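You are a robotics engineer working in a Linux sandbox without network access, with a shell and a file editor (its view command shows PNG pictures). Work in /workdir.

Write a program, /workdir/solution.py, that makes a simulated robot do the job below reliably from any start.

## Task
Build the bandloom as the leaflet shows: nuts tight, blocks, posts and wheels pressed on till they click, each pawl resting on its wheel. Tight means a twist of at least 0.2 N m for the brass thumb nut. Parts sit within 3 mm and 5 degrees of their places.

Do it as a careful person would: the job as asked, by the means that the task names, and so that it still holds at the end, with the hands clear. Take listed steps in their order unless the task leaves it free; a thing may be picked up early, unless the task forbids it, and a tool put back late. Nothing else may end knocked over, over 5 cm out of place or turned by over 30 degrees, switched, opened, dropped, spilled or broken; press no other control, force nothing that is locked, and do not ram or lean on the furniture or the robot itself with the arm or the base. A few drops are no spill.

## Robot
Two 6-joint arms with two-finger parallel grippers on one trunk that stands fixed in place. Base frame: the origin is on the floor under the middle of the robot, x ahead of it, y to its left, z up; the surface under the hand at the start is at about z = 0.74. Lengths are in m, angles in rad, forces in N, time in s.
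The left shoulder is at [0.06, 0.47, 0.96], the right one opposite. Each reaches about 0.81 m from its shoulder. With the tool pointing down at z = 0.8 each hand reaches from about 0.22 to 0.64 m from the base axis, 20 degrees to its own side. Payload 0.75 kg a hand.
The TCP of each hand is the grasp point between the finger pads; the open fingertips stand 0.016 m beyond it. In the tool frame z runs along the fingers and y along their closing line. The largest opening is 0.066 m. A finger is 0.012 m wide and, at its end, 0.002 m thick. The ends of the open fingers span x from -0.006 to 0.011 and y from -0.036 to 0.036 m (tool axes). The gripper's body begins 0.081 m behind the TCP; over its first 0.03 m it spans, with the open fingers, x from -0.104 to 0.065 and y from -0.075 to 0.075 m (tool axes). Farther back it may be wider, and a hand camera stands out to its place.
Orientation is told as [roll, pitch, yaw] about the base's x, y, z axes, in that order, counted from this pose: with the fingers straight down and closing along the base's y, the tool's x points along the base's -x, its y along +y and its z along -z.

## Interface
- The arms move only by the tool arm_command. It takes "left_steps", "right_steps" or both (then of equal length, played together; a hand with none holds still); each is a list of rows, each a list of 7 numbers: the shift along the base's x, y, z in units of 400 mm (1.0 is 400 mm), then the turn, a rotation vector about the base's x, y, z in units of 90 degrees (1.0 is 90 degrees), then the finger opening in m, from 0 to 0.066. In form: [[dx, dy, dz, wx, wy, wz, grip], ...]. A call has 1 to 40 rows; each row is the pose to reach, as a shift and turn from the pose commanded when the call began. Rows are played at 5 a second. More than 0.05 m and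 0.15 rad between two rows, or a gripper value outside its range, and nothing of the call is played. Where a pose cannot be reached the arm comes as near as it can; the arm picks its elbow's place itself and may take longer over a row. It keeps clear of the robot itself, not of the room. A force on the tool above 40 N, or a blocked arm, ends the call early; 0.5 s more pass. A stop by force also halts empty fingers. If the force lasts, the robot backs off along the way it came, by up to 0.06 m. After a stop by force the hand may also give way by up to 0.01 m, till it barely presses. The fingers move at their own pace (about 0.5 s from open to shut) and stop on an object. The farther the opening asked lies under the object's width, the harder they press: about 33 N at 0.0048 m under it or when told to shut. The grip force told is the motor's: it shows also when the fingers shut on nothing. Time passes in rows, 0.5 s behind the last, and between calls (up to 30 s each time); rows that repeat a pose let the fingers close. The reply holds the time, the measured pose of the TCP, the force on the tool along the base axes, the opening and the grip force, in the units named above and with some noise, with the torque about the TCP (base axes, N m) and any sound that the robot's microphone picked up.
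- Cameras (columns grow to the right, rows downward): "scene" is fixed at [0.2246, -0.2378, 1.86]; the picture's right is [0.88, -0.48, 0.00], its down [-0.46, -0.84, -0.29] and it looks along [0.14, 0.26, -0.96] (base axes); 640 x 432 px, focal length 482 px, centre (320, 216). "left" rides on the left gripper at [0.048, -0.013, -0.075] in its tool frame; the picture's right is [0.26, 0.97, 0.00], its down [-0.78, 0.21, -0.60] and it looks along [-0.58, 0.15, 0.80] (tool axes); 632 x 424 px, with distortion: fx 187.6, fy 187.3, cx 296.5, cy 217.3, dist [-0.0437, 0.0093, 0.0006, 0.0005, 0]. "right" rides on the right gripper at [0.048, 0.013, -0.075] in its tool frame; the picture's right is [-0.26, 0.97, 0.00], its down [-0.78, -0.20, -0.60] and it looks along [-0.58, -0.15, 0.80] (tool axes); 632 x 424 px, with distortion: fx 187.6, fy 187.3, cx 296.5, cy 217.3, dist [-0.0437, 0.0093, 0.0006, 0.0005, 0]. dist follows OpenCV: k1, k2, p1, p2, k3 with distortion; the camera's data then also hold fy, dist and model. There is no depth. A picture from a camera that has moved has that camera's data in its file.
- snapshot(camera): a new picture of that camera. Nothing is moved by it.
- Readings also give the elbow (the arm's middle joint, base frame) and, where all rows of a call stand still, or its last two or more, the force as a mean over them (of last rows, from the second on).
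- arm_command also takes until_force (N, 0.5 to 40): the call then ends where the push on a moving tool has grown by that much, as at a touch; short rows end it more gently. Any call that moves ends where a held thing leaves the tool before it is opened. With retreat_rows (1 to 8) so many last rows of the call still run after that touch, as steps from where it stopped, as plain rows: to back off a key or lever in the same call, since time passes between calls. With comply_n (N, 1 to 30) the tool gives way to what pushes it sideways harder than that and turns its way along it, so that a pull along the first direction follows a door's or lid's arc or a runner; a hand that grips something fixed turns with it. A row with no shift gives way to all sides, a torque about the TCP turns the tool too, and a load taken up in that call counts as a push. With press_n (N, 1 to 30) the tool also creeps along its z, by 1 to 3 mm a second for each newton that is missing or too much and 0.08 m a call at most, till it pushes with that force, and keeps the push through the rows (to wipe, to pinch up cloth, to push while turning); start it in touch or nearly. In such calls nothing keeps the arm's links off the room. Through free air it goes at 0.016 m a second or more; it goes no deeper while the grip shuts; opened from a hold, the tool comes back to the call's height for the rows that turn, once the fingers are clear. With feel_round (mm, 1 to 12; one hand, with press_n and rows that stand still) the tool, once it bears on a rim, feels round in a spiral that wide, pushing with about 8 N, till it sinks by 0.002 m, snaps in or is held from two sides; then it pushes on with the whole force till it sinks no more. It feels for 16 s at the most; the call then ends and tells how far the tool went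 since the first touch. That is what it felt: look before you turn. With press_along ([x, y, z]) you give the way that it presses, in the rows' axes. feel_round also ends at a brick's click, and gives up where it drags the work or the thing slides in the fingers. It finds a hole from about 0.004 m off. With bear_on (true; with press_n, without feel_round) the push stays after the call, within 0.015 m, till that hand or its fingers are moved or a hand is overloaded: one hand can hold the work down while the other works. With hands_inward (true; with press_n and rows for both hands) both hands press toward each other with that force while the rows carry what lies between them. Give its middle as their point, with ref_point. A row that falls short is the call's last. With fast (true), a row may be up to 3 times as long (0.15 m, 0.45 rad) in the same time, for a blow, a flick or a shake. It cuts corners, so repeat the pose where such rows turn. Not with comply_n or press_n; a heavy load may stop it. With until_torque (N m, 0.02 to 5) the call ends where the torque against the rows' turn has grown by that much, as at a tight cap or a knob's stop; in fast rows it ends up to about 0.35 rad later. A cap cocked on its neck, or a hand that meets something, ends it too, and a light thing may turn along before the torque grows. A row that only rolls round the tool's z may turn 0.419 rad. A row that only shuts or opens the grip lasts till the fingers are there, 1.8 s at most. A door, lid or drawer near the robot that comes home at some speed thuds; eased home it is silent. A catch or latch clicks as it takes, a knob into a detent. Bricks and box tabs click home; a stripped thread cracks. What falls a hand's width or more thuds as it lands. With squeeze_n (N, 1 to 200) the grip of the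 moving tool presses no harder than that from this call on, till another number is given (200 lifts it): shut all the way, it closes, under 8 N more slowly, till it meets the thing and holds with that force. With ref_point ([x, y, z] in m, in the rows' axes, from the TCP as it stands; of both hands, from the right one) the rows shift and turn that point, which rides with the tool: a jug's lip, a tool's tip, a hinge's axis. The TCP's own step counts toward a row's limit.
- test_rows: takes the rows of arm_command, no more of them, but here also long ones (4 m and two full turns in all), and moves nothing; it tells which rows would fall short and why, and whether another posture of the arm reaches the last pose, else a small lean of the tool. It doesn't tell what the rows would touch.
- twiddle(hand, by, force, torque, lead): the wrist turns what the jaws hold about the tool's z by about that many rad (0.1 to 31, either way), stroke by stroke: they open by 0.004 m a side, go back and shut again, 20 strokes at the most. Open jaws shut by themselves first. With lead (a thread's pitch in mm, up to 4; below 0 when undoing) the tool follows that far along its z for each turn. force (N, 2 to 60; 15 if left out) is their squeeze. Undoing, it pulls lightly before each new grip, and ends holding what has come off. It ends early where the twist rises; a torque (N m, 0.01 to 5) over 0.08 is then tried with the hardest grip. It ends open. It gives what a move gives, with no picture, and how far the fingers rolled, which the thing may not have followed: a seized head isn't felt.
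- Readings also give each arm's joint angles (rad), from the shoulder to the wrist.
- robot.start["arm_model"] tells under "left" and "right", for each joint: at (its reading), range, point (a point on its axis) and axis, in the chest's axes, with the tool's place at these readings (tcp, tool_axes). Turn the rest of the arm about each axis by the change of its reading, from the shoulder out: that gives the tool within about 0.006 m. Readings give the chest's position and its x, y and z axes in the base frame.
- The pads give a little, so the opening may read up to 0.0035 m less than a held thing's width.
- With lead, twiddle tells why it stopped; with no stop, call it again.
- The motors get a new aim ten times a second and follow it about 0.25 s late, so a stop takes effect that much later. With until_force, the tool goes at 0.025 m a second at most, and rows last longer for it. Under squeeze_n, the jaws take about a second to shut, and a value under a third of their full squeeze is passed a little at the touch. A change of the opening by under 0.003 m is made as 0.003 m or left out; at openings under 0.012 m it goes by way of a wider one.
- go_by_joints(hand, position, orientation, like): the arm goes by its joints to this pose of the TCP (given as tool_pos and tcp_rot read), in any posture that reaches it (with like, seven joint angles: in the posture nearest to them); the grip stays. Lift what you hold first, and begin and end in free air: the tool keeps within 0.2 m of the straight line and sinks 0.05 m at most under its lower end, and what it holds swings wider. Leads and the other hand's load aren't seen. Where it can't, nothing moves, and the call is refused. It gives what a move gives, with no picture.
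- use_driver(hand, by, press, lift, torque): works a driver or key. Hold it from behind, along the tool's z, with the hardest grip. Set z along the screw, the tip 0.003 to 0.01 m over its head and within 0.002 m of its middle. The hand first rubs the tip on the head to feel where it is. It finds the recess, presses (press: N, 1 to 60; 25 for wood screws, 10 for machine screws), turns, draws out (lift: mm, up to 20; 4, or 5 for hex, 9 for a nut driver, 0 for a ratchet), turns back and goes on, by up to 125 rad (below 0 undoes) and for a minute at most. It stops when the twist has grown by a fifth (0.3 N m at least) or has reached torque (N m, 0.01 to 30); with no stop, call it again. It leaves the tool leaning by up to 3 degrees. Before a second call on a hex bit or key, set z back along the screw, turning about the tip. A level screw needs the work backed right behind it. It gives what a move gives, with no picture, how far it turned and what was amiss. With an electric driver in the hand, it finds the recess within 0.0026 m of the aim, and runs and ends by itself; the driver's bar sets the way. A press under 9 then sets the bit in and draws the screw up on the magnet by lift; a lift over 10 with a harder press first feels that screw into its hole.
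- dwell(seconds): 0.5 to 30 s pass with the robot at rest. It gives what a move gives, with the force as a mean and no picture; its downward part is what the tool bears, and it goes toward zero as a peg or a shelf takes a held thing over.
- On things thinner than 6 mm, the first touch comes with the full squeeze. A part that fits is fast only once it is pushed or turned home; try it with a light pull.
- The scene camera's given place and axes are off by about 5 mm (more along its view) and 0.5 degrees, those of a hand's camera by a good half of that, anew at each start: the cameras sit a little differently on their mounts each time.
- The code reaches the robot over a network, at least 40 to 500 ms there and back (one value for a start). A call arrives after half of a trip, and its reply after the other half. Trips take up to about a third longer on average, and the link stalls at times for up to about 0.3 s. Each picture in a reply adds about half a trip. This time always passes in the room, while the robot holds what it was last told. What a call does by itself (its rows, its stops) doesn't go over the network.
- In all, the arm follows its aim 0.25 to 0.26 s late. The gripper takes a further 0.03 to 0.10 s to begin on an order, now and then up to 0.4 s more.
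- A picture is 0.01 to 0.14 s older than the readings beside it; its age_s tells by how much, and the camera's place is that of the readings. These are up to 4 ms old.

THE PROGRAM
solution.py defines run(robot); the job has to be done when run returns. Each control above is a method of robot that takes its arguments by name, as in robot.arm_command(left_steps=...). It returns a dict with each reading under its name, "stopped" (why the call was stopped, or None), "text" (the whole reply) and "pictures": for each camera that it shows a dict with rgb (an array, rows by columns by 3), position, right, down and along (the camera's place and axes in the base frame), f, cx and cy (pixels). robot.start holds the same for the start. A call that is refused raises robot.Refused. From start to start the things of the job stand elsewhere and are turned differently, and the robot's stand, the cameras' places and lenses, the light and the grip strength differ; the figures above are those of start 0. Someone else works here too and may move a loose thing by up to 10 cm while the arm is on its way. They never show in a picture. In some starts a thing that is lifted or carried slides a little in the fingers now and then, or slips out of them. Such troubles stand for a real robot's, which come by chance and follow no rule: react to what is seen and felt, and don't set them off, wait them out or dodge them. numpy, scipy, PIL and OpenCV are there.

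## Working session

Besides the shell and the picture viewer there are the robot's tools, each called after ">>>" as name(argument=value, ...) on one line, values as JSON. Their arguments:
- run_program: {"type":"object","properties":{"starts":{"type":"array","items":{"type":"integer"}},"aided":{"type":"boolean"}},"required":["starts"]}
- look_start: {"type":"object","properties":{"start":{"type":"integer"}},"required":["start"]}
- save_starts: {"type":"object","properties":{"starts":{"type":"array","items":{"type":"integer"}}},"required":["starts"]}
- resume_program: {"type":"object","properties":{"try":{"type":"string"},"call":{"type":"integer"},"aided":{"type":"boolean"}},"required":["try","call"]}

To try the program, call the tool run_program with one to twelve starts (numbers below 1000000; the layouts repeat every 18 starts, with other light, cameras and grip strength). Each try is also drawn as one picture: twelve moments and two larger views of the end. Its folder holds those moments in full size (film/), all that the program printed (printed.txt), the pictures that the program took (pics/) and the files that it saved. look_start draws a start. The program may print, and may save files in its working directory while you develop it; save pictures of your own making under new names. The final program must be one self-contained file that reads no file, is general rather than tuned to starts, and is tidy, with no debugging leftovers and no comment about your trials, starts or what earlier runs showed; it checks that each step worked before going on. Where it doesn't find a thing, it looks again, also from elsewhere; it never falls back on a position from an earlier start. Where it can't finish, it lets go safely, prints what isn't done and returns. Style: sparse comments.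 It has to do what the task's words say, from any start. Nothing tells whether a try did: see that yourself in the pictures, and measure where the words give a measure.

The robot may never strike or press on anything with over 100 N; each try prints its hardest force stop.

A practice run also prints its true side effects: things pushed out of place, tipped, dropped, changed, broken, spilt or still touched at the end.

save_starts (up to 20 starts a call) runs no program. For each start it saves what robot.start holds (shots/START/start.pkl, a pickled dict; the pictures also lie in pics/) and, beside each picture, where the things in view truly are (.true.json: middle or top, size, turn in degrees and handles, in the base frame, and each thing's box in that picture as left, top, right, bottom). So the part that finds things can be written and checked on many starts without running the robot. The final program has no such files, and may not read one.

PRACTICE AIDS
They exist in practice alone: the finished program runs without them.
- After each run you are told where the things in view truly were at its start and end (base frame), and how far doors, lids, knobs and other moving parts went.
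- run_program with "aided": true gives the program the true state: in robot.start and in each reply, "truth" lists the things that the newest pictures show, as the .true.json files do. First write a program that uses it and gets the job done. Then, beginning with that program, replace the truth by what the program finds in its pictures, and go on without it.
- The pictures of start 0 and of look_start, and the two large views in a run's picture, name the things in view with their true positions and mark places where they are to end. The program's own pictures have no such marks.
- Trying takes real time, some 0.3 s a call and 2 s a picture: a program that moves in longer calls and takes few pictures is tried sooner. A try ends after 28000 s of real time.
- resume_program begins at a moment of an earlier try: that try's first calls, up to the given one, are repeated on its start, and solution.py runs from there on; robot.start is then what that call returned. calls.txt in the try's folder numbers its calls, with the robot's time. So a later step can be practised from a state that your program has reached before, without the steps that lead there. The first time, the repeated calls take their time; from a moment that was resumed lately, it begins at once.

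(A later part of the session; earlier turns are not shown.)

```bash
cd /workdir; cat src/k_build.py
```

```text
# ---------------------------------------------------------------- building

TIGHT = 0.26


class Builder(Hands):
    drags = 0

    def stretch(self, T):
        """How awkward the places on a base at these poses are for the arms."""
        places = [goal for goal in self.goals if goal.kind in (NUT, BOBBIN, *PRESSED)]
        far = self.far(apply(T, [goal.T[:3, 3] for goal in places]))
        return ((far - [0.56 if goal.kind is NUT else 0.585 for goal in places]).clip(0) ** 2) @ [20000 if goal.kind is NUT else 600 for goal in places]

    def beside(self, T, things, margin):
        """For each pose of the base, which of the things are nearer than the margin to its outline or to the wheels' way."""
        def distance(P):
            x, y, z = np.moveaxis(P, -1, 0)
            return np.maximum(abs(x) - PLATE.shape.hi[0], np.maximum(y, -y - 0.055 * (z > 0.025)) - PLATE.shape.hi[1]).min(-1)

        return np.array([distance(apply(inv(T), apply(t.T, t.shape.skin(0.01)))) < margin for t in things])

    def site_base(self):
        """Drags the base by a pin to where the arms reach its places, and clears the ground there first."""
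        mat = self.things[0]
        for _ in range(12):
            self.take_stock()
            small = [t for t in self.loose() if t.shape.radius < 0.06]
            fixed = [t for t in self.things[1:] if t not in small + self.loom]
            ways, best = grid(*[np.arange(-12, 13) * 0.01] * 2, [0]), (np.inf,)
            for x, y, _, h in PINS[:6]:
                pin = np.array([x, y, h]) * MM
                path = dragged(self.base.T, pin, ways, 0.1)
                corners = apply(inv(mat.T) @ path[-1], PLATE.shape.corners)
                overhang = np.maximum(mat.shape.lo - corners, corners - mat.shape.hi)[..., :2].max((1, 2)).clip(0)
                near = self.beside(path[-1], small, 0.02) | self.beside(path[2], small, 0.005)
                cost = (self.stretch(path[-1]) + 0.7 * near.sum(0) + (overhang / 0.01) ** 2 + 4 * np.linalg.norm(ways, axis=1) + ways.any(1) * (0.7 + 2 * self.drags + 0.5 * (h < 20))
                        + 9 * (self.beside(path[-1], fixed, 0.012) | self.beside(path[2], fixed, 0.004)).sum(0)
                        + 99 * ways.any(1) * (norm((apply(self.base.T, pin) - self.arms[0].shoulder)[:2]) > 0.66))
                i = np.argmin(cost)
                if cost[i] < best[0]:
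                    best = cost[i], pin, ways[i], path[:, i], [t for t, close in zip(small, near[:, i]) if close]
            _, pin, way, path, blocking = best
            log('say', 'site', best[0], mm(pin, 0), mm(way, 0), 'stretch', self.stretch(self.base.T), self.stretch(path[-1]), [t.kind.name for t in blocking])  #dbg
            if blocking:
                self.put_aside(blocking[0], [(PLATE.shape, T @ at_mm(y=y)) for T in path[[2, -1]] for y in (0, -55)])
            elif way.any():
                self.drag(pin, way)
                self.drags += 1
            else:
                return
            log('checkpoint', self, 'site')  #dbg

    def drag(self, pin, way):
        arm, start = self.arms[0], apply(self.base.T, pin - 0.007 * EZ * (pin[2] > 0.02) - 0.006 * EZ * (pin[2] < 0.02))
        self.park(self.other(arm))
        out = unit((start - arm.shoulder) * (1, 1, 0))
        options = [pose(expm(np.cross(out, EZ) * tilt) @ expm(EZ * heading(out)) @ DOWN, start) @ pose(p=-TIP) for tilt in (0, 0.2, 0.4, 0.6)]
        T = next(T for T in options if slack(arm.joints(moved(T, np.array([0 * way, way, 0.03 * EZ])))).min() > 0.1)
        G = inv(self.base.T) @ T
        self.travel(arm, T @ shift(z=-BACK), 0.02)
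        self.look(arm)
        self.reach(arm, self.base, G)
        arm.set_grip(0)
        before = arm.tool()
        if arm.gap > 0.003:
            self.line(arm, moved(before, way), 0.005, push=unit(way) * 6)
            way = (arm.tool() - before)[:3, 3] * (1, 1, 0)
            self.base.T = dragged(self.base.T, pin, way[None], 0.1, 30)[-1, 0]
        self.back_off(arm, 0.01)
        self.line(arm, moved(arm.tool(), 0.04 * EZ), grip=WIDEST)
        self.find_loom(arm.snapshot(), 0.024)
        self.look(arm)

    def insert(self, arm, goal, place):
        """Puts the held part to its place, given in the base's frame, searching under a light push where it sticks."""
        def tool(out, aside=0.0, spin=0.0):
            motion = np.concatenate(np.broadcast_arrays(aside - np.multiply.outer(out, way), np.multiply.outer(spin, way)), -1)
            return nudged(self.base.T @ aim, motion) @ inv(arm.hold)

        def off():
            return diff(inv(self.base.T) @ arm.held.T, aim)

        def left():
            return -off()[:3] @ goal.way

        def go(out, free):
            self.line(arm, tool(out), 0.002)
            arm.steer(self.base.T[:3, :3] @ (off()[:3] * free))
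            log('say', '  tap', mm(off()), arm.force)  #dbg

        def spiral(out):
            s, start = np.linspace(0, 1, 38), self.rng.uniform(0, 2 * PI)
            angles, size = 16 * s + start, np.minimum(6 * s, 1.2 - 1.2 * s)
            aside = np.outer(np.cos(angles), self.base.T[:3, 0]) + np.outer(np.sin(angles), np.cross(way, self.base.T[:3, 0]))
            spin = min(0.06, 0.004 / goal.kind.shape.radius) * np.sin(27 * s + start) * (upright and goal.kind not in (NUT, BOBBIN))
            arm.sweep(arm.joints(tool(out - stride * (0.35 + 0.45 * s), 0.7 * stride * size[:, None] * aside, size * spin)), np.zeros(3))
            self.check(arm)

        def enter():
            """Taps the part in as far as it goes. Tells whether that is far enough, and in the right place."""
            while (out := left()) > 0.2 * stride:
                go(max(out - stride, -stride / 2), across)
                if left() > out - 0.4 * stride:
                    break
            if left() < goal.play:
                self.look(arm)
                log('say', '  in', mm(off()))  #dbg
            return left() < goal.play and not astray()

        def astray():
            return norm((inv(self.base.T) @ arm.held.T - place)[:3, 3] * across * (1, 0.4 if goal.slides else 1, 1)) > 0.0032

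        way, upright, across = self.base.T[:3, :3] @ goal.way, goal.way[2] < 0, 1 - abs(goal.way)
        aim, stride = place, 0.008 if upright else 0.005
        self.park(self.other(arm))
        self.travel(arm, tool(goal.depth + 0.014))
        self.look(arm)
        self.watch(arm, np.array([arm.tool(), tool(goal.depth / 2), tool(-0.003), tool(0.0) @ shift(z=-BACK)]))
        for attempt in range(12):
            if attempt % 3 == 0 or astray() and left() < goal.depth - 0.003:
                out = goal.depth if attempt == 0 or astray() else left()
                self.line(arm, moved(arm.tool(), (left() - out - 0.004) * way), 0.005)
                arm.unsure = attempt in (3, 9)
                self.look(arm)
                aim = moved(place, self.rng.normal(0, 0.0012 * (attempt > 3), 3) * across)
                self.settle(arm, tool(out + 0.002), 0.0006, 4)
                log('say', '  hover', mm(off()))  #dbg
            else:
                spiral(left())
                self.look(arm)
                log('say', '  spiral', mm(off()), arm.force)  #dbg
            if enter():
                break
        else:
            self.line(arm, moved(arm.tool(), (left() - goal.depth - 0.014) * way))
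            raise Mishap(f'the {goal.kind.name} does not go in')
        aim = place
        for again in range(2 * goal.slides):
            out = left() + 0.002
            for _ in range(5):
                if abs(off()[1]) > 0.001 and not self.listen(goal):
                    go(out, EY)
            if goal.kind is HEDDLE:
                return go(0.0, EY)
            if self.press(arm, goal, 24, left() + 0.003) or again:
                return
            self.look(arm)

    def put_in(self, goal):
        """Brings a part to the goal and lets it go there. Returns the arm that did it."""
        if not self.held and not self.loose(goal.kind):
            self.search([goal.kind])
        if not self.held and not self.loose(goal.kind):
            raise Mishap(f'no {goal.kind.name} is to be found')
        near = [t for t in self.loose(goal.kind) if not self.held and overlap(t, Thing(goal.kind, self.base.T @ goal.T)) > -0.005][:1]
        try:
            arm, T = self.fetch(self.held or near or self.loose(goal.kind), lambda planner: goal.station(planner, self.base, self.room(*near)))
        except Stuck:
            self.make_way(goal)
            raise
        self.insert(arm, goal, inv(self.base.T) @ T)
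        log('checkpoint', self, 'inserted ' + goal.kind.name)  #dbg
        return self.release(arm, goal)

    def make_way(self, goal):
        """When no grasp will do: looks again, then moves the part, and in turn with that what lies near it or its place."""
        thing = self.rng.choice(self.held or self.loose(goal.kind))
        near = [t for t in self.loose() if t is not thing and max(overlap(t, thing), overlap(t, Thing(goal.kind, self.base.T @ goal.T))) > -0.03]
        if not self.failures and not self.held:
            thing.lost = True
            self.duds.append(thing.centre)
        else:
            self.put_aside(self.rng.choice(near) if near and self.failures % 3 == 0 and not self.held else thing)

    def release(self, arm, goal):
        goal.thing, arm.held.T = arm.held, self.base.T @ goal.T
        self.loom.append(goal.thing)
        before = len(self.heard)
        self.let_go(arm)
        if 'thud' in self.heard[before:] and goal.kind is not BOBBIN:
            self.disown(goal)
            raise Mishap(f'the {goal.kind.name} fell off')
        return arm

    def sight(self, goal, views):
        """Fits the goal's part to the views, near its place. Tells whether they show it there."""
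        thing, way = goal.thing, self.base.T[:3, :3] @ goal.way
        scenery, along = [t for t in self.scenery() if t is not thing], np.outer(way, way)
        prior = spread((0.001, 0.02)) + block_diag(0.003 ** 2 * along, 0.06 ** 2 * along)
        starts = [moved(goal.T, y * EY - out * goal.way) @ turn(EZ, lift) for y in (0, -0.004, 0.004)[:1 + 2 * goal.slides]
                  for lift in (0, 0.12)[:1 + (goal.kind is PAWL)] for out in (0, 0.004, 0.008, 0.012)]
        found = fittest(fitted(thing, self.base.T @ start, views, scenery, prior) for start in starts)
        sharpen(found, views, scenery, prior)
        if goal.kind is HEDDLE:
            found = fitted(thing, lengthwise(found, views, scenery), views, scenery, prior)
        thing.T, thing.fit = found.T, found.fit
        log('say', '  sight', len(views), '%.2f' % thing.fit)  #dbg
        return goal.admits(inv(self.base.T) @ thing.T) and thing.fit > (0.47 if len(views) < 3 else 0.42)

    def inspect(self, goal, arm=None):
        """Makes sure that the goal's part is in its place: by its click, by the hand that is there, else from several sides."""
        (xy, (z,)), face = np.split(apply(self.base.T @ goal.T, goal.kind.centre), [2]), unit(0.5 * EZ - self.base.T[:3, :3] @ goal.way)
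        if not (goal.kind in PRESSED and self.listen(goal) or arm and goal.kind is not PAWL and self.sight(goal, self.look(arm))
                or self.sight(goal, self.gather(xy - 0.03, xy + 0.03, 4, max(MAT + 0.11, z + 0.05 * face[2]), z, self.loom, face))):
            self.disown(goal)
            raise Mishap(f'the {goal.kind.name} is not in its place')

    def disown(self, goal):
        self.loom.remove(goal.thing)
        goal.thing.lost, goal.thing, goal.done, goal.clicked = True, None, False, False

    def place(self, goal):
        self.take_stock()
        stray = [t for t in self.loose(goal.kind) if not goal.thing and not self.held and norm((t.T - self.base.T @ goal.T)[:3, 3]) < 0.01]
        if stray and goal.presses < 3 and goal.admits(inv(self.base.T) @ stray[0].T):
            goal.thing = stray[0]
            self.loom.append(goal.thing)
        else:
            self.inspect(goal, None if goal.thing else self.put_in(goal))
        if goal.kind is NUT:
            self.screw(goal)
        elif goal.kind is PAWL:
            with contextlib.suppress(Blocked):
                self.bed(goal)
        if not self.listen(goal) and goal.kind in PRESSED:
            self.press_home(goal)
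        goal.done, goal.thing.T = True, self.base.T @ goal.T
        log('checkpoint', self, 'placed ' + goal.kind.name)  #dbg

    def listen(self, goal):
        """Whether the goal's part has clicked in; a pop casts doubt on its neighbours too."""
        for sound in self.heard:
            for other in self.goals if sound == 'pop' else ():
                if other.kind in PRESSED and norm((other.T - goal.T)[:3, 3]) < 0.06:
                    other.done = other.clicked = False
            goal.clicked = sound in ('snap', 'click')
        self.heard.clear()
        return goal.clicked

    def press(self, arm, goal, limit, depth):
        """Pushes straight down, harder and harder, until the part snaps in or gives way, and then only lightly."""
        start, force, aside, last = arm.tool(), 4, np.zeros(3), 0.0
        while force < 58 and not (self.listen(goal) or arm.stopped or force > 8 and arm.force[2] > limit + 8 * (force < 36)):
            miss = (arm.tool() - start)[:3, 3]
            if miss[2] < -depth:
                break
            force += 4 if last - miss[2] < 0.001 else 1
            aside, last = np.clip(aside - 0.5 * miss * (1, 1, 0), -0.003, 0.003), miss[2]
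            arm.play([arm.pushing(arm.joints(moved(start, aside + last * EZ)), -force * EZ)] * 3)
            log('say', '  press', force, mm(diff(inv(self.base.T) @ arm.tool(), inv(self.base.T) @ start)[:3]), arm.force)  #dbg
        arm.play(np.linspace(arm.aim, arm.pushing(arm.q, -4 * EZ), 4)[1:])
        return self.listen(goal)

    def approach(self, places, gap, leans):
        """Takes the hand that suits best to just behind one of the fingertips' poses, given in the base's frame, leaning if need be.

        Returns the arm and the tool's pose at that place.
        """
        def cost(arm, G, lean):
            T = self.base.T @ G
            reach = awkwardness(arm.joints(np.array([T, T @ shift(z=-BACK)]))).max() + norm(lean) ** 2
            if reach < np.inf:
                reach += tightness(min(room.clearance(hand_solids(T @ shift(z=-back), gap), 0.01) for back in (0.006, 0.02, BACK)))
            return reach

        room = self.room()
        options = [(arm, place @ pose(expm(lean)) @ flip @ pose(p=-TIP), lean)
                   for place, arm, flip, lean in itertools.product(places, self.arms, HALF_TURN, np.array(leans))]
        arm, G, lean = min(options, key=lambda option: cost(*option))
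        log('say', '  approach', arm.side, '%.2f' % cost(arm, G, lean), lean, mm(apply(G, TIP), 0))  #dbg
        if cost(arm, G, lean) == np.inf:
            raise Blocked('no hand gets to the place')
        self.stand_off(arm, self.base.T @ G, gap)
        self.look(arm)
        self.line(arm, self.base.T @ G @ shift(z=-BACK), 0.02)
        self.look(arm)
        return arm, G

    def pinch(self, places, gap):
        """Pinches a part against the side's wall. Returns the arm that did it."""
        arm, G = self.approach(places, gap, np.outer(np.arange(-3, 4) * 0.27, EY))
        self.reach(arm, self.base, G)
        arm.set_grip(0)
        log('say', '  pinch', mm(arm.gap), arm.squeeze, mm(diff(inv(self.base.T) @ arm.tool(), G)))  #dbg
        self.back_off(arm, gap - 2 * SPARE)
        return arm

    def press_home(self, goal):
        """Pinches a wheel on; or pushes a block or a post down with the fingertips, after pinching it flush with the wall."""
        x, y, z = goal.T[:3, 3]
        if goal.kind is WHEEL:
            arm = self.pinch([pose(expm(-0.27 * s * EZ) @ DOWN, (x + 0.0165 * s, y - 0.0065, z + 0.003)) for s in (np.sign(x), -np.sign(x))], WIDEST)
        else:
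            if goal.presses or goal.aside > 0.0015:
                arm = self.pinch([pose(DOWN, (x + s * (0.006 if goal.kind is BLOCK else 0.009), y, z - 0.005)) for s in (1, -1)], 0.032)
                self.line(arm, moved(arm.tool(), 0.75 * goal.kind.shape.hi[2] * EZ))
            place = pose(expm(PI / 2 * EZ * (goal.kind is POST)) @ DOWN, (x, y, z + goal.kind.shape.hi[2] + max(goal.out, 0.002) + 0.004))
            arm, G = self.approach([place], 0.015 if goal.kind is POST else 0.003, LEANS[:17])
            self.reach(arm, self.base, G)
            self.line(arm, moved(arm.tool(), -0.004 * EZ), 0.002)
            self.press(arm, goal, 33, 0.012)
            self.line(arm, arm.tool() @ shift(z=-BACK))
        goal.presses += 1
        self.inspect(goal, arm)
        if not self.listen(goal) and (goal.out > 0.0012 or goal.presses < 2):
            if goal.presses % 3 == 0:
                self.disown(goal)
            raise Mishap(f'the {goal.kind.name} does not click')

    def bed(self, goal):
        """Pinches a pawl up to the wall if it stands off, and turns the wheel on until the pawl drops between two teeth."""
        x, y, z = goal.T[:3, 3]
        for attempt in range(5):
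            if goal.out > 0.0013 and attempt % 3 == 0:
                self.pinch([pose(DOWN, (x + 0.011 * np.sign(x), y + 0.006, z - 0.004))], 0.05)
            elif goal.spin * np.sign(x) > 0.08:
                arm, G = self.approach(pose(expm(np.outer((1.1, 1.57, 2), EZ)) @ DOWN, (x + 0.052 * np.sign(x), y - 0.002, z - 0.008)), 0.0, LEANS)
                self.reach(arm, self.base, G)
                self.line(arm, moved(arm.tool(), -0.013 * EZ), 0.002)
                self.line(arm, arm.tool() @ shift(z=-BACK - 0.013))
            else:
                return
            self.inspect(goal)

    def screw(self, goal):
        """Runs the nut down its stud, stroke by stroke, and near the end in short steps while watching the twist."""
        def joints(rolls, height=0.0):
            level = pose(DOWN, (self.base.T @ goal.T)[:3, 3] + (thread + height) * EZ)
            return arm.joints(level @ turn(EZ, rolls - arm.joints(level)[5]) @ pose(p=-TIP))

        nut, thread, idle, twist = goal.thing, np.clip(goal.out, 0, 0.006), [0.1], 0.0
        arm, _ = self.approach([pose(DOWN, goal.T[:3, 3] + 0.013 * EZ)], 0.032, [(0, 0, 0)])
        for _ in range(14):
            arm.glide([joints(arm.q[5], 0.013)], grip=0.032)
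            arm.roll(-2.8)
            nut.T = self.base.T @ goal.T @ shift(z=thread)
            self.look(arm)
            arm.glide([joints(-2.8, 0.006), joints(-2.8)], 0.004)
            arm.settle(joints(-2.8), 0.001)
            arm.set_grip(0)
            gripped, start, roll = abs(arm.gap - 0.025) < 0.003, apply(arm.tool(), TIP), -2.8
            while gripped and roll < 2.75 and twist < TIGHT and arm.gap > 0.023 and norm(apply(arm.tool(), TIP) - start) < 0.006:
                step = min(0.08 if twist > 0.07 else 0.28 if thread < 0.003 else 5.6, 2.8 - roll)
                path, roll = joints(np.linspace(roll, roll + step, int(step / 0.14) + 2)), roll + step
                turned = arm.sweep(path, -6 * EZ, **{'until_torque': 0.2} if step > 1 else {})
                twist = arm.torque[2] - np.median(idle) if turned else max(twist, 0.1)
                idle += [arm.torque[2]] if turned and twist < 0.07 else []
                log('say', '  twist', '%.2f %.2f' % (arm.q[5], twist), mm(apply(inv(arm.tool()), nut.T[:3, 3])), mm(arm.gap)) if twist > 0.07 or step > 1 else 0  #dbg
                if not turned:
                    break
            thread = max(thread - (arm.q[5] + 2.8) / (2 * PI) * MM, 0.0)
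            arm.glide([arm.q])
            arm.set_grip(0.032)
            if twist >= TIGHT or not gripped:
                break
        self.line(arm, arm.tool() @ shift(z=-BACK))
        self.inspect(goal, arm)
        if twist < TIGHT or goal.out > 0.003:
            raise Mishap('the nut does not come tight')
```

```bash
cd /workdir; cat src/j_hands.py src/l_run.py
```

```text
# ---------------------------------------------------------------- taking, passing and putting down

def dragged(T, point, ways, girth, steps=6):
    """The poses of a thing with that radius of gyration, while one of its points is dragged straight along each of the ways."""
    T, path = np.broadcast_to(T, (len(ways), 4, 4)), []
    for _ in range(steps):
        r = T[:, :3, :3] @ point * (1, 1, 0)
        spin = np.cross(r, ways / steps) / (girth ** 2 + (r * r).sum(1, keepdims=True))
        T = nudged(T, np.c_[ways / steps - np.cross(spin, r), spin])
        path.append(T)


class Hands(Eyes):
    def __init__(self, robot):
        super().__init__(robot)
        self.goals = goals()

    def far(self, P):
        """How far the points lie from the nearer shoulder."""
        return np.min([np.linalg.norm(P[..., :2] - arm.shoulder[:2], axis=-1) for arm in self.arms], 0)

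    def stand_off(self, arm, T, gap):
        """Takes the hand to behind the pose T, well behind if there is room."""
        self.park(self.other(arm))
        room = self.room(arm=arm)
        far = [U for U in T @ pose(p=np.outer((0.085, 0.07, 0.055), -EZ)) if slack(arm.joints(U)) > 0.03 and room.clearance(hand_solids(U, gap)) > 0.005]
        self.travel(arm, far[0] if far else T @ shift(z=-BACK), gap)

    def reach(self, arm, thing, G):
        """From just behind it, goes to the pose G in the thing's frame."""
        for back, speed in ((0.012, 0.01), (0, 0.005)):
            T = thing.T @ G @ shift(z=-back)
            self.line(arm, T, speed)
            if norm((arm.tool() - T)[:3, 3]) > 0.008 and norm(arm.force) > 10:
                arm.stopped, thing.lost = 'something is in its way', thing in self.loose()
                self.check(arm)
        self.settle(arm, thing.T @ G, 0.001)

    def close(self, arm, thing, G, width):
        tip = pose(p=TIP)
        miss = diff(inv(thing.T @ G @ tip) @ arm.tool() @ tip, np.eye(4))
        axis = max((sign * axis for _, axis, _ in thing.kind.pinches for sign in (1, -1)), key=lambda axis: axis @ G[:3, 1])
        G = G @ tip if thing.kind.round else pose(swing(G[:3, 1], axis) @ G[:3, :3], apply(G, TIP))
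        if norm(miss[:3]) < 0.006:
            arm.set_grip(0)
        log('say', '  close', arm.side, thing.kind.name, 'miss', mm(miss), 'gap', mm([arm.gap, width]), arm.squeeze)  #dbg
        if not -0.003 - 0.08 * width * thing.kind.round < arm.gap - width < 0.003:
            self.back_off(arm, width)
            thing.lost = not thing.in_hand
            raise Mishap(f'the fingers missed the {thing.kind.name}')
        arm.held, arm.hold, arm.width = thing, tip @ inv(G @ nudged(np.eye(4), miss * (1, 0, 1, 0, 1, 0))), arm.gap
        arm.load, thing.in_hand = thing.kind.mass, True
        self.still = [t for t in self.still if t is not thing]

    def back_off(self, arm, width):
        arm.set_grip(width + 2 * SPARE)
        self.line(arm, arm.tool() @ shift(z=-BACK))

    def let_go(self, arm):
        arm.held.in_hand = self.other(arm).held is arm.held
        arm.held, arm.load = None, 0.0
        self.back_off(arm, arm.width)

    def way_out(self, thing):
        """The shift that lifts the thing, or draws it out of a place on the loom."""
        for goal in self.goals:
            off = apply(inv(self.base.T), thing.T[:3, 3]) - goal.T[:3, 3]
            if goal.kind is thing.kind and norm(np.cross(off, goal.way)) < 0.006 and abs(off @ goal.way) < goal.depth:
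                return -self.base.T[:3, :3] @ goal.way * (goal.depth + 0.01 + 0.022 * (goal.kind is BOBBIN))
        return 0.03 * EZ

    def pick(self, arm, thing, T, gap, width):
        out, G = self.way_out(thing), inv(thing.T) @ T
        self.trying = G
        self.stand_off(arm, T, gap)
        for near in range(2):
            if near:
                self.line(arm, thing.T @ G @ shift(z=-BACK), 0.02)
            before = thing.T
            self.look(arm, thing)
            log('say', '  seen', mm(diff(thing.T, before)), 'fit %.2f' % thing.fit)  #dbg
            if thing.fit < max(0.44 + 0.06 * (thing.shape.radius > 0.06) - 0.05 * self.failures, 0.25):
                thing.T, thing.lost, self.trying = before, True, None
                self.duds.append(thing.centre)
                raise Mishap(f'the {thing.kind.name} is not where it was')
        self.reach(arm, thing, G)
        self.close(arm, thing, G, width)
        self.line(arm, moved(arm.tool(), out), 0.006)
        self.look(arm)

    def hand_over(self, giver, T, G, width):
        """Holds the part out at T for the other hand, which takes it at G in the part's frame."""
        taker, thing, self.trying = self.other(giver), giver.held, G
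        self.travel(giver, T @ inv(giver.hold))
        self.look_in_hand(giver, [giver.snapshot()])
        self.travel(taker, thing.T @ G @ shift(z=-BACK), width + 2 * SPARE)
        self.look_across(taker, thing)
        self.reach(taker, thing, G)
        self.close(taker, thing, G, width)
        self.let_go(giver)
        self.check(taker)
        self.park(giver)
        self.look_in_hand(taker, [taker.snapshot()])

    def look_across(self, arm, thing):
        """Corrects where the hand is by the part that the other hand holds."""
        view, scenery = arm.snapshot(), self.scenery()
        before = view.T
        adjust([(view, thing)], [[view], [thing]], spread((0.0015, 0.006), (0.0003, 0.015)), (5, 4, 3, 2.5, 2, 1.5, 1.2, 1), scenery)
        arm.bias = view.T @ inv(before) @ arm.bias
        log('look', self, [view], [thing])  #dbg
        log('say', '  across fit %.2f' % rate(thing, [view], scenery))  #dbg

    def source(self, planner, thing):
        """The station for taking the thing; a light one may be taken askew, and at need a small one by its upper edge."""
        kind, at_need = thing.kind, bool(self.failures or self.far(thing.centre) > 0.6)
        rolls = (0,) if kind.round or kind.mass > 0.03 else (0, -0.15, 0.15, -0.3, 0.3)
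        yaws = (0, -0.25, 0.25, -0.5, 0.5) if at_need and kind in (BLOCK, POST) else (0,)
        rises = (0, 0.003) if at_need and kind.shape.radius < 0.06 else (0,)
        return Station(planner, thing.T @ kind.same, self.room(thing), self.way_out(thing), skews=grid(rolls, yaws, rises))

    def fetch(self, things, destination, limit=12):
        """Brings one of the things into a hand that can take it to a station. Returns the arm and the part's pose there."""
        kind = things[0].kind
        for _ in range(6):
            planner = Planner(self.arms, kind, self.room(), self.shunned)
            end, cost, links = destination(planner), 12 if self.held else limit, []
            holder = next((arm for arm in self.arms if arm.held), None)
            for thing in [None] if holder else things:
                start = thing and self.source(planner, thing)
                option = planner.chain(start, end, cost)
                if option[1]:
                    (cost, links), chosen = option, (thing, start)
            log('say', 'plan', kind.name, '%.1f' % cost, ['LR'[a] + '%.0f' % (planner.widths[g] / MM) for a, g in links])  #dbg
            if not links:
                raise Stuck(f'no way to move the {kind.name}')
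            (a, g), (thing, start) = links[0], chosen
            if not holder:
                self.pick(self.arms[a], thing, *start.best(a, g)[1:], planner.widths[g])
            elif len(links) > 1:
                self.hand_over(holder, *planner.meetings[a, g, links[1][1]], planner.widths[links[1][1]])
            else:
                return holder, end.best(a, g)[0]
            log('checkpoint', self, 'holding ' + kind.name)  #dbg
        raise Mishap(f'the {kind.name} does not come to lie right in the hand')

    def put_aside(self, thing, taken=()):
        """Lays the thing on a free spot nearby; `taken` are solids to keep away from as well."""
        kind, mat, room = thing.kind, self.things[0], Room([t for t in self.things if t is not thing], taken)
        up = kind.ups[0] if self.failures < 4 else thing.T[2, :3]
        poses = kind.resting(up, np.arange(12) * PI / 6, np.zeros((12, 2)), 0.0)
        spots = apply(mat.T, grid(np.arange(-0.15, 0.12, 0.015), np.arange(-0.52, 0.65, 0.015), [0])) * (1, 1, 0)
        P = spots[:, None, None] + apply(poses, kind.shape.skin(kind.shape.radius / 2.5))
        free = KDTree(np.concatenate(room.patches)[::3, :2]).query(P[..., :2], distance_upper_bound=0.05)[0].min(2)
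        P = (P[:, :, None] + ROUND[::6, None, :3, 0] * 0.015).reshape(len(spots), 12, -1, 3)
        P[..., 2] = level_at(self.things, P)
        across, along, level = np.moveaxis(apply(inv(mat.T), P), -1, 0)
        mottled = tones(sample(self.scene.rgb, self.scene.project(P))).std(2) @ (2, 2, 1) * (level[..., 0] < -0.002)
        cost = (np.linalg.norm(spots - thing.centre, axis=1) + 3 * (self.far(spots) - 0.5).clip(0))[:, None] + mottled
        cost += 10 * (0.045 - free).clip(0) + 100 * (0.015 - free).clip(0) + 9 * (np.ptp(level, axis=2) > 0.002)
        cost += 9 * ((across < -0.19) | (along < -0.55) | (along > 0.68)).any(2)
        i = np.argmin(np.sort(cost)[:, :6].mean(1))
        log('say', 'aside', spots[i], mm(free[i].clip(0, 1), 0), cost[i].round(2))  #dbg
        poses = poses[cost[i] < cost[i].min() + 0.2][:1 if kind.round and abs(up[2]) > 0.99 else 12]
        poses = (moved(poses, spots[i] + level_at(self.things, spots[i]) * EZ)[:, None] @ kind.same).reshape(-1, 4, 4)
        try:
            arm, T = self.fetch([thing], lambda planner: Station(planner, poses, self.room(thing), 0.02 * EZ), min(5 + self.failures, 12))
        except Stuck:
            if thing.in_hand:
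                raise
            return self.shove(thing)
        self.travel(arm, moved(T, 0.025 * EZ) @ inv(arm.hold))
        self.look(arm)
        self.line(arm, T @ inv(arm.hold), 0.005, push=-3 * EZ)
        self.let_go(arm)
        thing.T = rested(kind, thing.T, self.things)
        self.look(arm, thing)
        thing.lost = thing.fit < 0.4

    def shove(self, thing):
        """Pushes a thing that cannot be taken as it lies to where it can, with shut fingertips."""
        def trouble(T):
            """What a grasp would cost there, or else somewhat nearer."""
            inward = min((arm.shoulder - T[:3, 3] for arm in self.arms), key=norm) * (1, 1, 0)
            steps = np.arange(5) * 0.025
            station = Station(planner, (moved(T, np.outer(steps, unit(inward)))[:, None] @ kind.same).reshape(-1, 4, 4), rest, 0.03 * EZ)
            return min((station.cost.min((0, 2)).reshape(5, -1).min(1) + 30 * steps).min(), 4) + 20 * max(self.far(apply(T, kind.centre)) - 0.55, 0)

        def safe(T):
            """Whether it comes no nearer to the table's edge than is well."""
            before, after = (apply(inv(self.things[0].T) @ U, kind.centre) for U in (thing.T, T))
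            return (after > np.minimum(before - 0.003, (-0.15, -0.5, -1))).all() and after[1] < max(before[1], 0.63)

        kind, P, room, rest = thing.kind, apply(thing.T, thing.shape.skin(0.004)), self.room(), self.room(thing)
        planner, centre, options = Planner(self.arms, kind, room, []), pose(p=thing.centre), []
        arm, now = min(self.arms, key=lambda arm: norm(arm.shoulder - thing.centre)), trouble(thing.T)
        for _ in range(2000):
            way, length = expm(self.rng.uniform(0, 2 * PI) * EZ)[0], self.rng.uniform(0.015, 0.06)
            across = (P - self.rng.choice(P)) @ np.cross(EZ, way)
            lane = P[abs(across) < 0.005]
            touch = lane[np.argmin(lane @ way)]
            tips = touch + np.outer(np.linspace(-self.rng.uniform(0.012, 0.035), length, 6), way)
            tips[:, 2] = level_at(self.things, tips[:, None] + ROUND[::6, :3, 0] * 0.008).max() + 0.005
            stances = expm(self.rng.uniform(-0.9, 0.9, (60, 1, 3)) * (1, 1, 0)) @ expm(self.rng.uniform(-PI, PI, (60, 1, 1)) * EZ) @ DOWN
            tools = pose(p=tips) @ pose(stances) @ pose(p=-TIP)
            tools = tools[slack(arm.joints(np.array([tools, tools @ shift(z=-BACK)])[:, :, ::5])).min((0, 2)) > 0.05]
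            if len(tools) and len(options) < 200 and tips[0, 2] < lane[:, 2].max() - 0.002:
                tools = tools[np.argmin(tools[:, 0, 2, 2] + 0.2 * self.rng.random(len(tools)))]
                path = dragged(centre, touch - thing.centre, length * way[None], 0.6 * kind.shape.radius)[:, 0] @ inv(centre) @ thing.T
                gap = min([room.clearance(hand_solids(tools[0], 0), 0.004)] + [rest.clearance(hand_solids(T, 0), 0.004) for T in tools[1:]])
                free = [rest.clearance([(kind.shape, T)], ground=False) for T in (thing.T, *path[1::2])]
                ground = level_at(self.things, apply(path[-1] @ inv(thing.T), P))
                if gap > 0.001 and min(free) > min(free[0], 0) - 0.001 and ground.mean() < level_at(self.things, P).mean() + 0.001 and safe(path[-1]):
                    end = rested(kind, path[-1], self.things)
                    glancing = max(((P - touch) @ way)[abs(across - side) < 0.003].min(initial=0.02) for side in (-0.008, 0.008))
                    left = (trouble(end) + trouble(rested(kind, path[3], self.things))) / 2
                    cost = left + tightness(gap) + 30 * glancing - 50 * free[-1] + 3 * length
                    options += [(cost, inv(thing.T) @ tools[0], tips[-1] - tips[0], end)] * int(left < now + 0.1)
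        if not options:
            raise Mishap(f'the {kind.name} cannot be got at')
        cost, G, way, end = min(options, key=lambda option: option[0])
        log('say', 'shove', kind.name, len(options), '%.2f' % cost, mm(way, 0), 'tilt %.2f' % angle((thing.T @ G)[:3, 2], -EZ), mm(diff(end, thing.T), 0))  #dbg
        self.park(self.other(arm))
        self.travel(arm, thing.T @ G @ shift(z=-BACK), 0.0)
        self.look(arm)
        self.reach(arm, thing, G)
        thing.T, thing.lost, self.shunned = end, True, []
        self.line(arm, moved(arm.tool(), way), 0.005)
        self.line(arm, moved(arm.tool(), -0.005 * unit(way)) @ shift(z=-BACK))


# ---------------------------------------------------------------- the job

class Job(Builder):
    def persist(self, action, *details, keep=None, tries=8):
        """Repeats the action until it works; a part of the kind to keep may stay in the hand for one more try."""
        self.shunned = []
        for self.failures in range(tries):
            self.trying = None
            try:
                self.get_clear()
                for thing in self.held:
                    if thing.kind is not keep or self.failures % 3 == 2:
                        self.put_aside(thing)
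                return action(*details)
            except Exception as error:
                trouble = error
                self.shunned += [] if self.trying is None else [self.trying]
                log('mishap', error)  #dbg
        raise Mishap(trouble)

    def get_clear(self):
        """Draws a hand back from whatever it has run into or lost."""
        for arm in self.arms:
            if arm.stopped and arm.stopped != 'out of reach':
                self.line(arm, moved(arm.tool(), 0.02 * EZ) if arm.held else arm.tool() @ shift(z=-BACK))
            if arm.stopped or arm.held:
                arm.set_grip(arm.grip)
                self.check(arm)

    def review(self):
        """Makes sure that the parts which only lie in their places are still there."""
        self.take_stock()
        views = self.gather(self.base.T[:2, 3] - 0.14, self.base.T[:2, 3] + 0.14, 6, MAT + 0.15, MAT + 0.06, self.loom)
        for goal in self.goals:
            log('review', self, goal, views)  #dbg
            if goal.kind in (PAWL, BOBBIN, HEDDLE):
                goal.done = self.sight(goal, views) and goal.out < 0.002 and abs(goal.spin) < 0.09

    def complete(self):
        while todo := [goal for goal in self.goals if not goal.done]:
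            self.persist(self.place, todo[0], keep=todo[0].kind, tries=16)

    def prepare(self):
        self.persist(self.survey, tries=3)
        log('checkpoint', self, 'survey')  #dbg
        with contextlib.suppress(Mishap):
            self.persist(self.site_base, tries=4)

    def build(self):
        self.complete()
        for _ in range(3):
            with contextlib.suppress(Mishap):
                self.persist(self.review, tries=2)
            if all(goal.done for goal in self.goals):
                return
            self.complete()

    def withdraw(self):
        self.persist(lambda: [self.park(arm) for arm in self.arms], tries=6)


def run(robot):
    job = Job(robot)
    try:
        job.prepare()
        job.build()
    except Mishap as trouble:
        print('Gave up:', trouble)
    with contextlib.suppress(Mishap):
        job.withdraw()
    undone = [goal.kind.name for goal in job.goals if not goal.done]
    print('Not done: ' + ', '.join(undone) if undone else 'The bandloom is built.')
```

```bash
cd /workdir/dev; cat t_nw2.py; cat ../src/g_room.py; timeout 200 python t_nw2.py 50:89:1094 46:53:1069
```

```text
# why the arm finds no way to the pose before an insertion
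from dry import *
import dry
mm=loom.mm
for spec in sys.argv[1:]:
    run,s,n=spec.split(':')
    job,v=loom.undump('/workdir/runs/%03d_start%s/look%04d.pkl'%(int(run),s,int(n)));arm=next(a for a in job.arms if a.held);goal=next(g for g in job.goals if not g.done)
    job.rng=np.random.default_rng(0)
    arm,T=job.fetch(job.held,lambda planner:goal.station(planner,job.base,job.room()))
    way=job.base.T[:3,:3]@goal.way;U=moved(T,-way*(goal.depth+.014))@inv(arm.hold);arm.bias=np.eye(4);q=arm.joints(U);room=job.room(arm=arm)
    print(spec,'from',arm.tool()[:3,3],arm.q,'\n to',U[:3,3],q,'slack %.3f'%slack(q),'mat',job.things[0].T[0,3])
    print(' clear',[round(room.clearance([x],0.05),4) for x in arm.solids()[:-1]],[round(room.clearance([x],0.05),4) for x in arm.solids(q)[:-1]])
    t0=time.process_time();p=route0(arm,q,room);print(' route',p is not None and len(p),'%.1fs'%(time.process_time()-t0))


# ---------------------------------------------------------------- room to move

TURRET = [(115, 830), (115, 875), (85, 875), (85, 1020)]
TRUNK = Shape().block((0.0, 175), (-600, 600), (TABLE / MM, 830)).lathe(TURRET, at_mm(60, 470)).lathe(TURRET, at_mm(60, -470)).done()
RIM = SHEET.shape.P[abs(SHEET.shape.P[:, 2] + 0.0015) < 0.0001]


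@functools.cache
def tiles(shape):
    """The shape's surface points sorted into small patches: where each begins, its middle and its radius."""
    P = np.float32(RIM if shape is SHEET.shape else shape.skin(0.003 if shape.radius < 0.17 else 0.006 if shape.radius < 0.21 else 0.02))
    which = np.unique(np.floor(P / max(0.03, shape.radius / 5)), axis=0, return_inverse=True)[1].ravel()
    P, first = P[np.argsort(which)], np.cumsum(np.r_[0, np.bincount(which)])
    lo, hi = np.minimum.reduceat(P, first[:-1]), np.maximum.reduceat(P, first[:-1])
    return P, first, (lo + hi) / 2, np.linalg.norm(hi - lo, axis=1) / 2


class Room:
    """The table, the things on it and any other solids, as obstacles; nothing is to go below the floor."""

    def __init__(self, things, solids=(), floor=TABLE):
        self.things, self.floor, self.patches = things, floor, []
        solids = [t.solid for t in things] + list(solids) + [(TRUNK, np.eye(4))]
        for shape, T in solids:
            P, first = apply(np.float32(T), tiles(shape)[0]), tiles(shape)[1].tolist()
            self.patches += [P[i:j] for i, j in zip(first, first[1:])]
        self.middles = np.concatenate([apply(T, tiles(shape)[2]) for shape, T in solids])
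        self.radii = np.concatenate([tiles(shape)[3] for shape, _ in solids])

    def clearance(self, solids, cap=0.02, ground=True):
        """The least distance of the (shape, pose) pairs from the obstacles, if it is under the cap."""
        for shape, T in solids:
            P = apply(T, shape.corners)
            if ground and P[:, 2].min() < self.floor + 0.03 + cap:
                cap = min(cap, (P[:, 2] - level_at(self.things, P).clip(self.floor)).min())
            M = (self.middles - T[:3, 3]) @ T[:3, :3]
            near = np.flatnonzero(np.maximum(shape.lo - M, M - shape.hi).max(1) < self.radii + cap)
            near = near[shape.distance(M[near]) < self.radii[near] + cap] if len(near) > 4 else near
            if len(near) and cap > 0:
                cap = min(cap, float(shape.distance((np.concatenate([self.patches[i] for i in near]) - T[:3, 3]) @ T[:3, :3]).min()))
        return cap


def lowest(solids):
    return min(apply(T, shape.corners)[:, 2].min() for shape, T in solids)


def raised(arm, q, height):
    """Joint angles near q with the hand and what it holds at least so high."""
    T = arm.tool(q)
    rise = max(0.0, height - lowest(arm.solids(q)))
    inward = unit((arm.shoulder - T[:3, 3]) * (1, 1, 0))
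    options = arm.joints(moved(T, rise * EZ + np.arange(12)[:, None] * 0.01 * inward))
    options = options[(slack(options) > 0) & (abs(options - q).max(1) < 1.2)]
    return options[0] if len(options) else q - 2.2 * rise * np.eye(6)[1]


def route(arm, goal, room):
    """Joint waypoints to the goal that keep clear of the room and carry nothing beyond the table's edge, or None."""
    def length(a, b):
        return abs(b - a) @ (0.6, 0.6, 0.5, 0.15, 0.25, 0.15)

    def clear(a, b):
        for s in np.random.default_rng(0).permutation(np.linspace(0, 1, int(length(a, b) / 0.02) + 2)):
            q = a + s * (b - a)
            solids, here = arm.solids(q), arm.tool(q)[:3, 3]
            need = min([margin] + [c + 0.25 * norm(here - p) for c, p in ends])
            if room.clearance(solids[:-1], need) < need or (arm.held and here[0] < edge):
                return False
        return True

    def shortened(path):
        if len(path) < 3:
            return path
        i = next((i for i in range(len(path) - 1, 1, -1) if clear(path[0], path[i])), 1)
        return path[:1] + shortened(path[i:])

    def way_out(q):
        """Where it is tight, the hand first draws straight back."""
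        path, gaps = [q], [room.clearance(arm.solids(q)[:-1])]
        for back in arm.joints(arm.tool(q) @ pose(p=np.outer((0.02, 0.04, 0.06), -EZ))):
            gap = room.clearance(arm.solids(back)[:-1])
            if gaps[-1] > 0.007 + 0.002 * len(path) or gap < 0.7 * gaps[0] or slack(back) < 0 or length(back, path[-1]) > 0.15:
                break
            path, gaps = path + [back], gaps + [gap]
        ends.extend((min(gap, 0.7 * gap) - 0.001, arm.tool(q)[:3, 3]) for q, gap in zip(path, gaps))
        return path

    if slack(goal) < 0 or room.clearance(arm.solids(goal)[:-1]) < 0:
        return None
    ends = []
    first, last = way_out(arm.q), way_out(goal)
    edge = min([room.things[0].T[0, 3] - 0.19] + [p[0] - 0.04 for _, p in ends])
    for margin, height in itertools.product((0.015, 0.01), (0, 0.8, 0.84, 0.88, 0.92)):
        a, b = (raised(arm, q, height) for q in (first[-1], last[-1]))
        path = [first[-1], a] + [raised(arm, a + (b - a) * s, height) for s in (0.33, 0.67) if height] + [b, last[-1]]
        if all(map(clear, path, path[1:])):
            return shortened(first + path[1:-1] + last[::-1])[1:]
    rng, trees = np.random.default_rng(1), [[path[:i + 1] for i in range(len(path))] for path in (first, last)]
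    for attempt in range(1200):
        own, far = trees[attempt % 2], trees[1 - attempt % 2]
        path = own[int(len(own) * rng.random() ** 0.5)]
        T = arm.tool(path[-1])
        step = rng.normal(0, (0.03, 0.03, 0.02, 0.1, 0.1, 0.1)) + np.r_[rng.exponential(0.025) * EZ - rng.exponential(0.025) * T[:3, 2], 0, 0, 0]
        q = arm.joints(nudged(T, step * rng.random())) if rng.random() < 0.6 else path[-1] + (far[0][0] - path[-1]) * rng.exponential(0.25, 6)
        if slack(q) > 0 and length(q, path[-1]) < 0.6 and clear(path[-1], q):
            own.append(path + [q])
            link = min(far, key=lambda other: length(other[-1], q))
            if clear(q, link[-1]):
                return shortened((own[-1] + link[::-1])[::1 - 2 * (attempt % 2)])[1:]
    return None
50:89:1094 from [ 0.305  -0.0856  0.8001] [-1.0169  0.8847  1.19   -0.7023  0.7934 -1.3425] 
 to [0.5597 0.3714 0.8254] [ 0.0599  0.7232  1.4813 -0.8568  1.097   2.0415] slack 0.487 mat 0.488048057469877
 clear [np.float64(0.0301), 0.0324, 0.0367, 0.0357, 0.05] [0.014, 0.0334, -0.0045, -0.0018, 0.05]
 route False 0.0s
46:53:1069 from [ 0.3034 -0.0797  0.805 ] [-1.036   0.7892  1.3952 -0.8415  0.5553 -1.3437] 
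 to [0.6188 0.3652 0.8284] [ 0.0405  0.9788  0.9561 -0.7583  1.3494  1.9019] slack 0.231 mat 0.48792500116922133
 clear [np.float64(0.0326), 0.0275, 0.0409, 0.0399, 0.05] [0.014, 0.0463, -0.0029, -0.0032, 0.05]
 route False 0.0s
```

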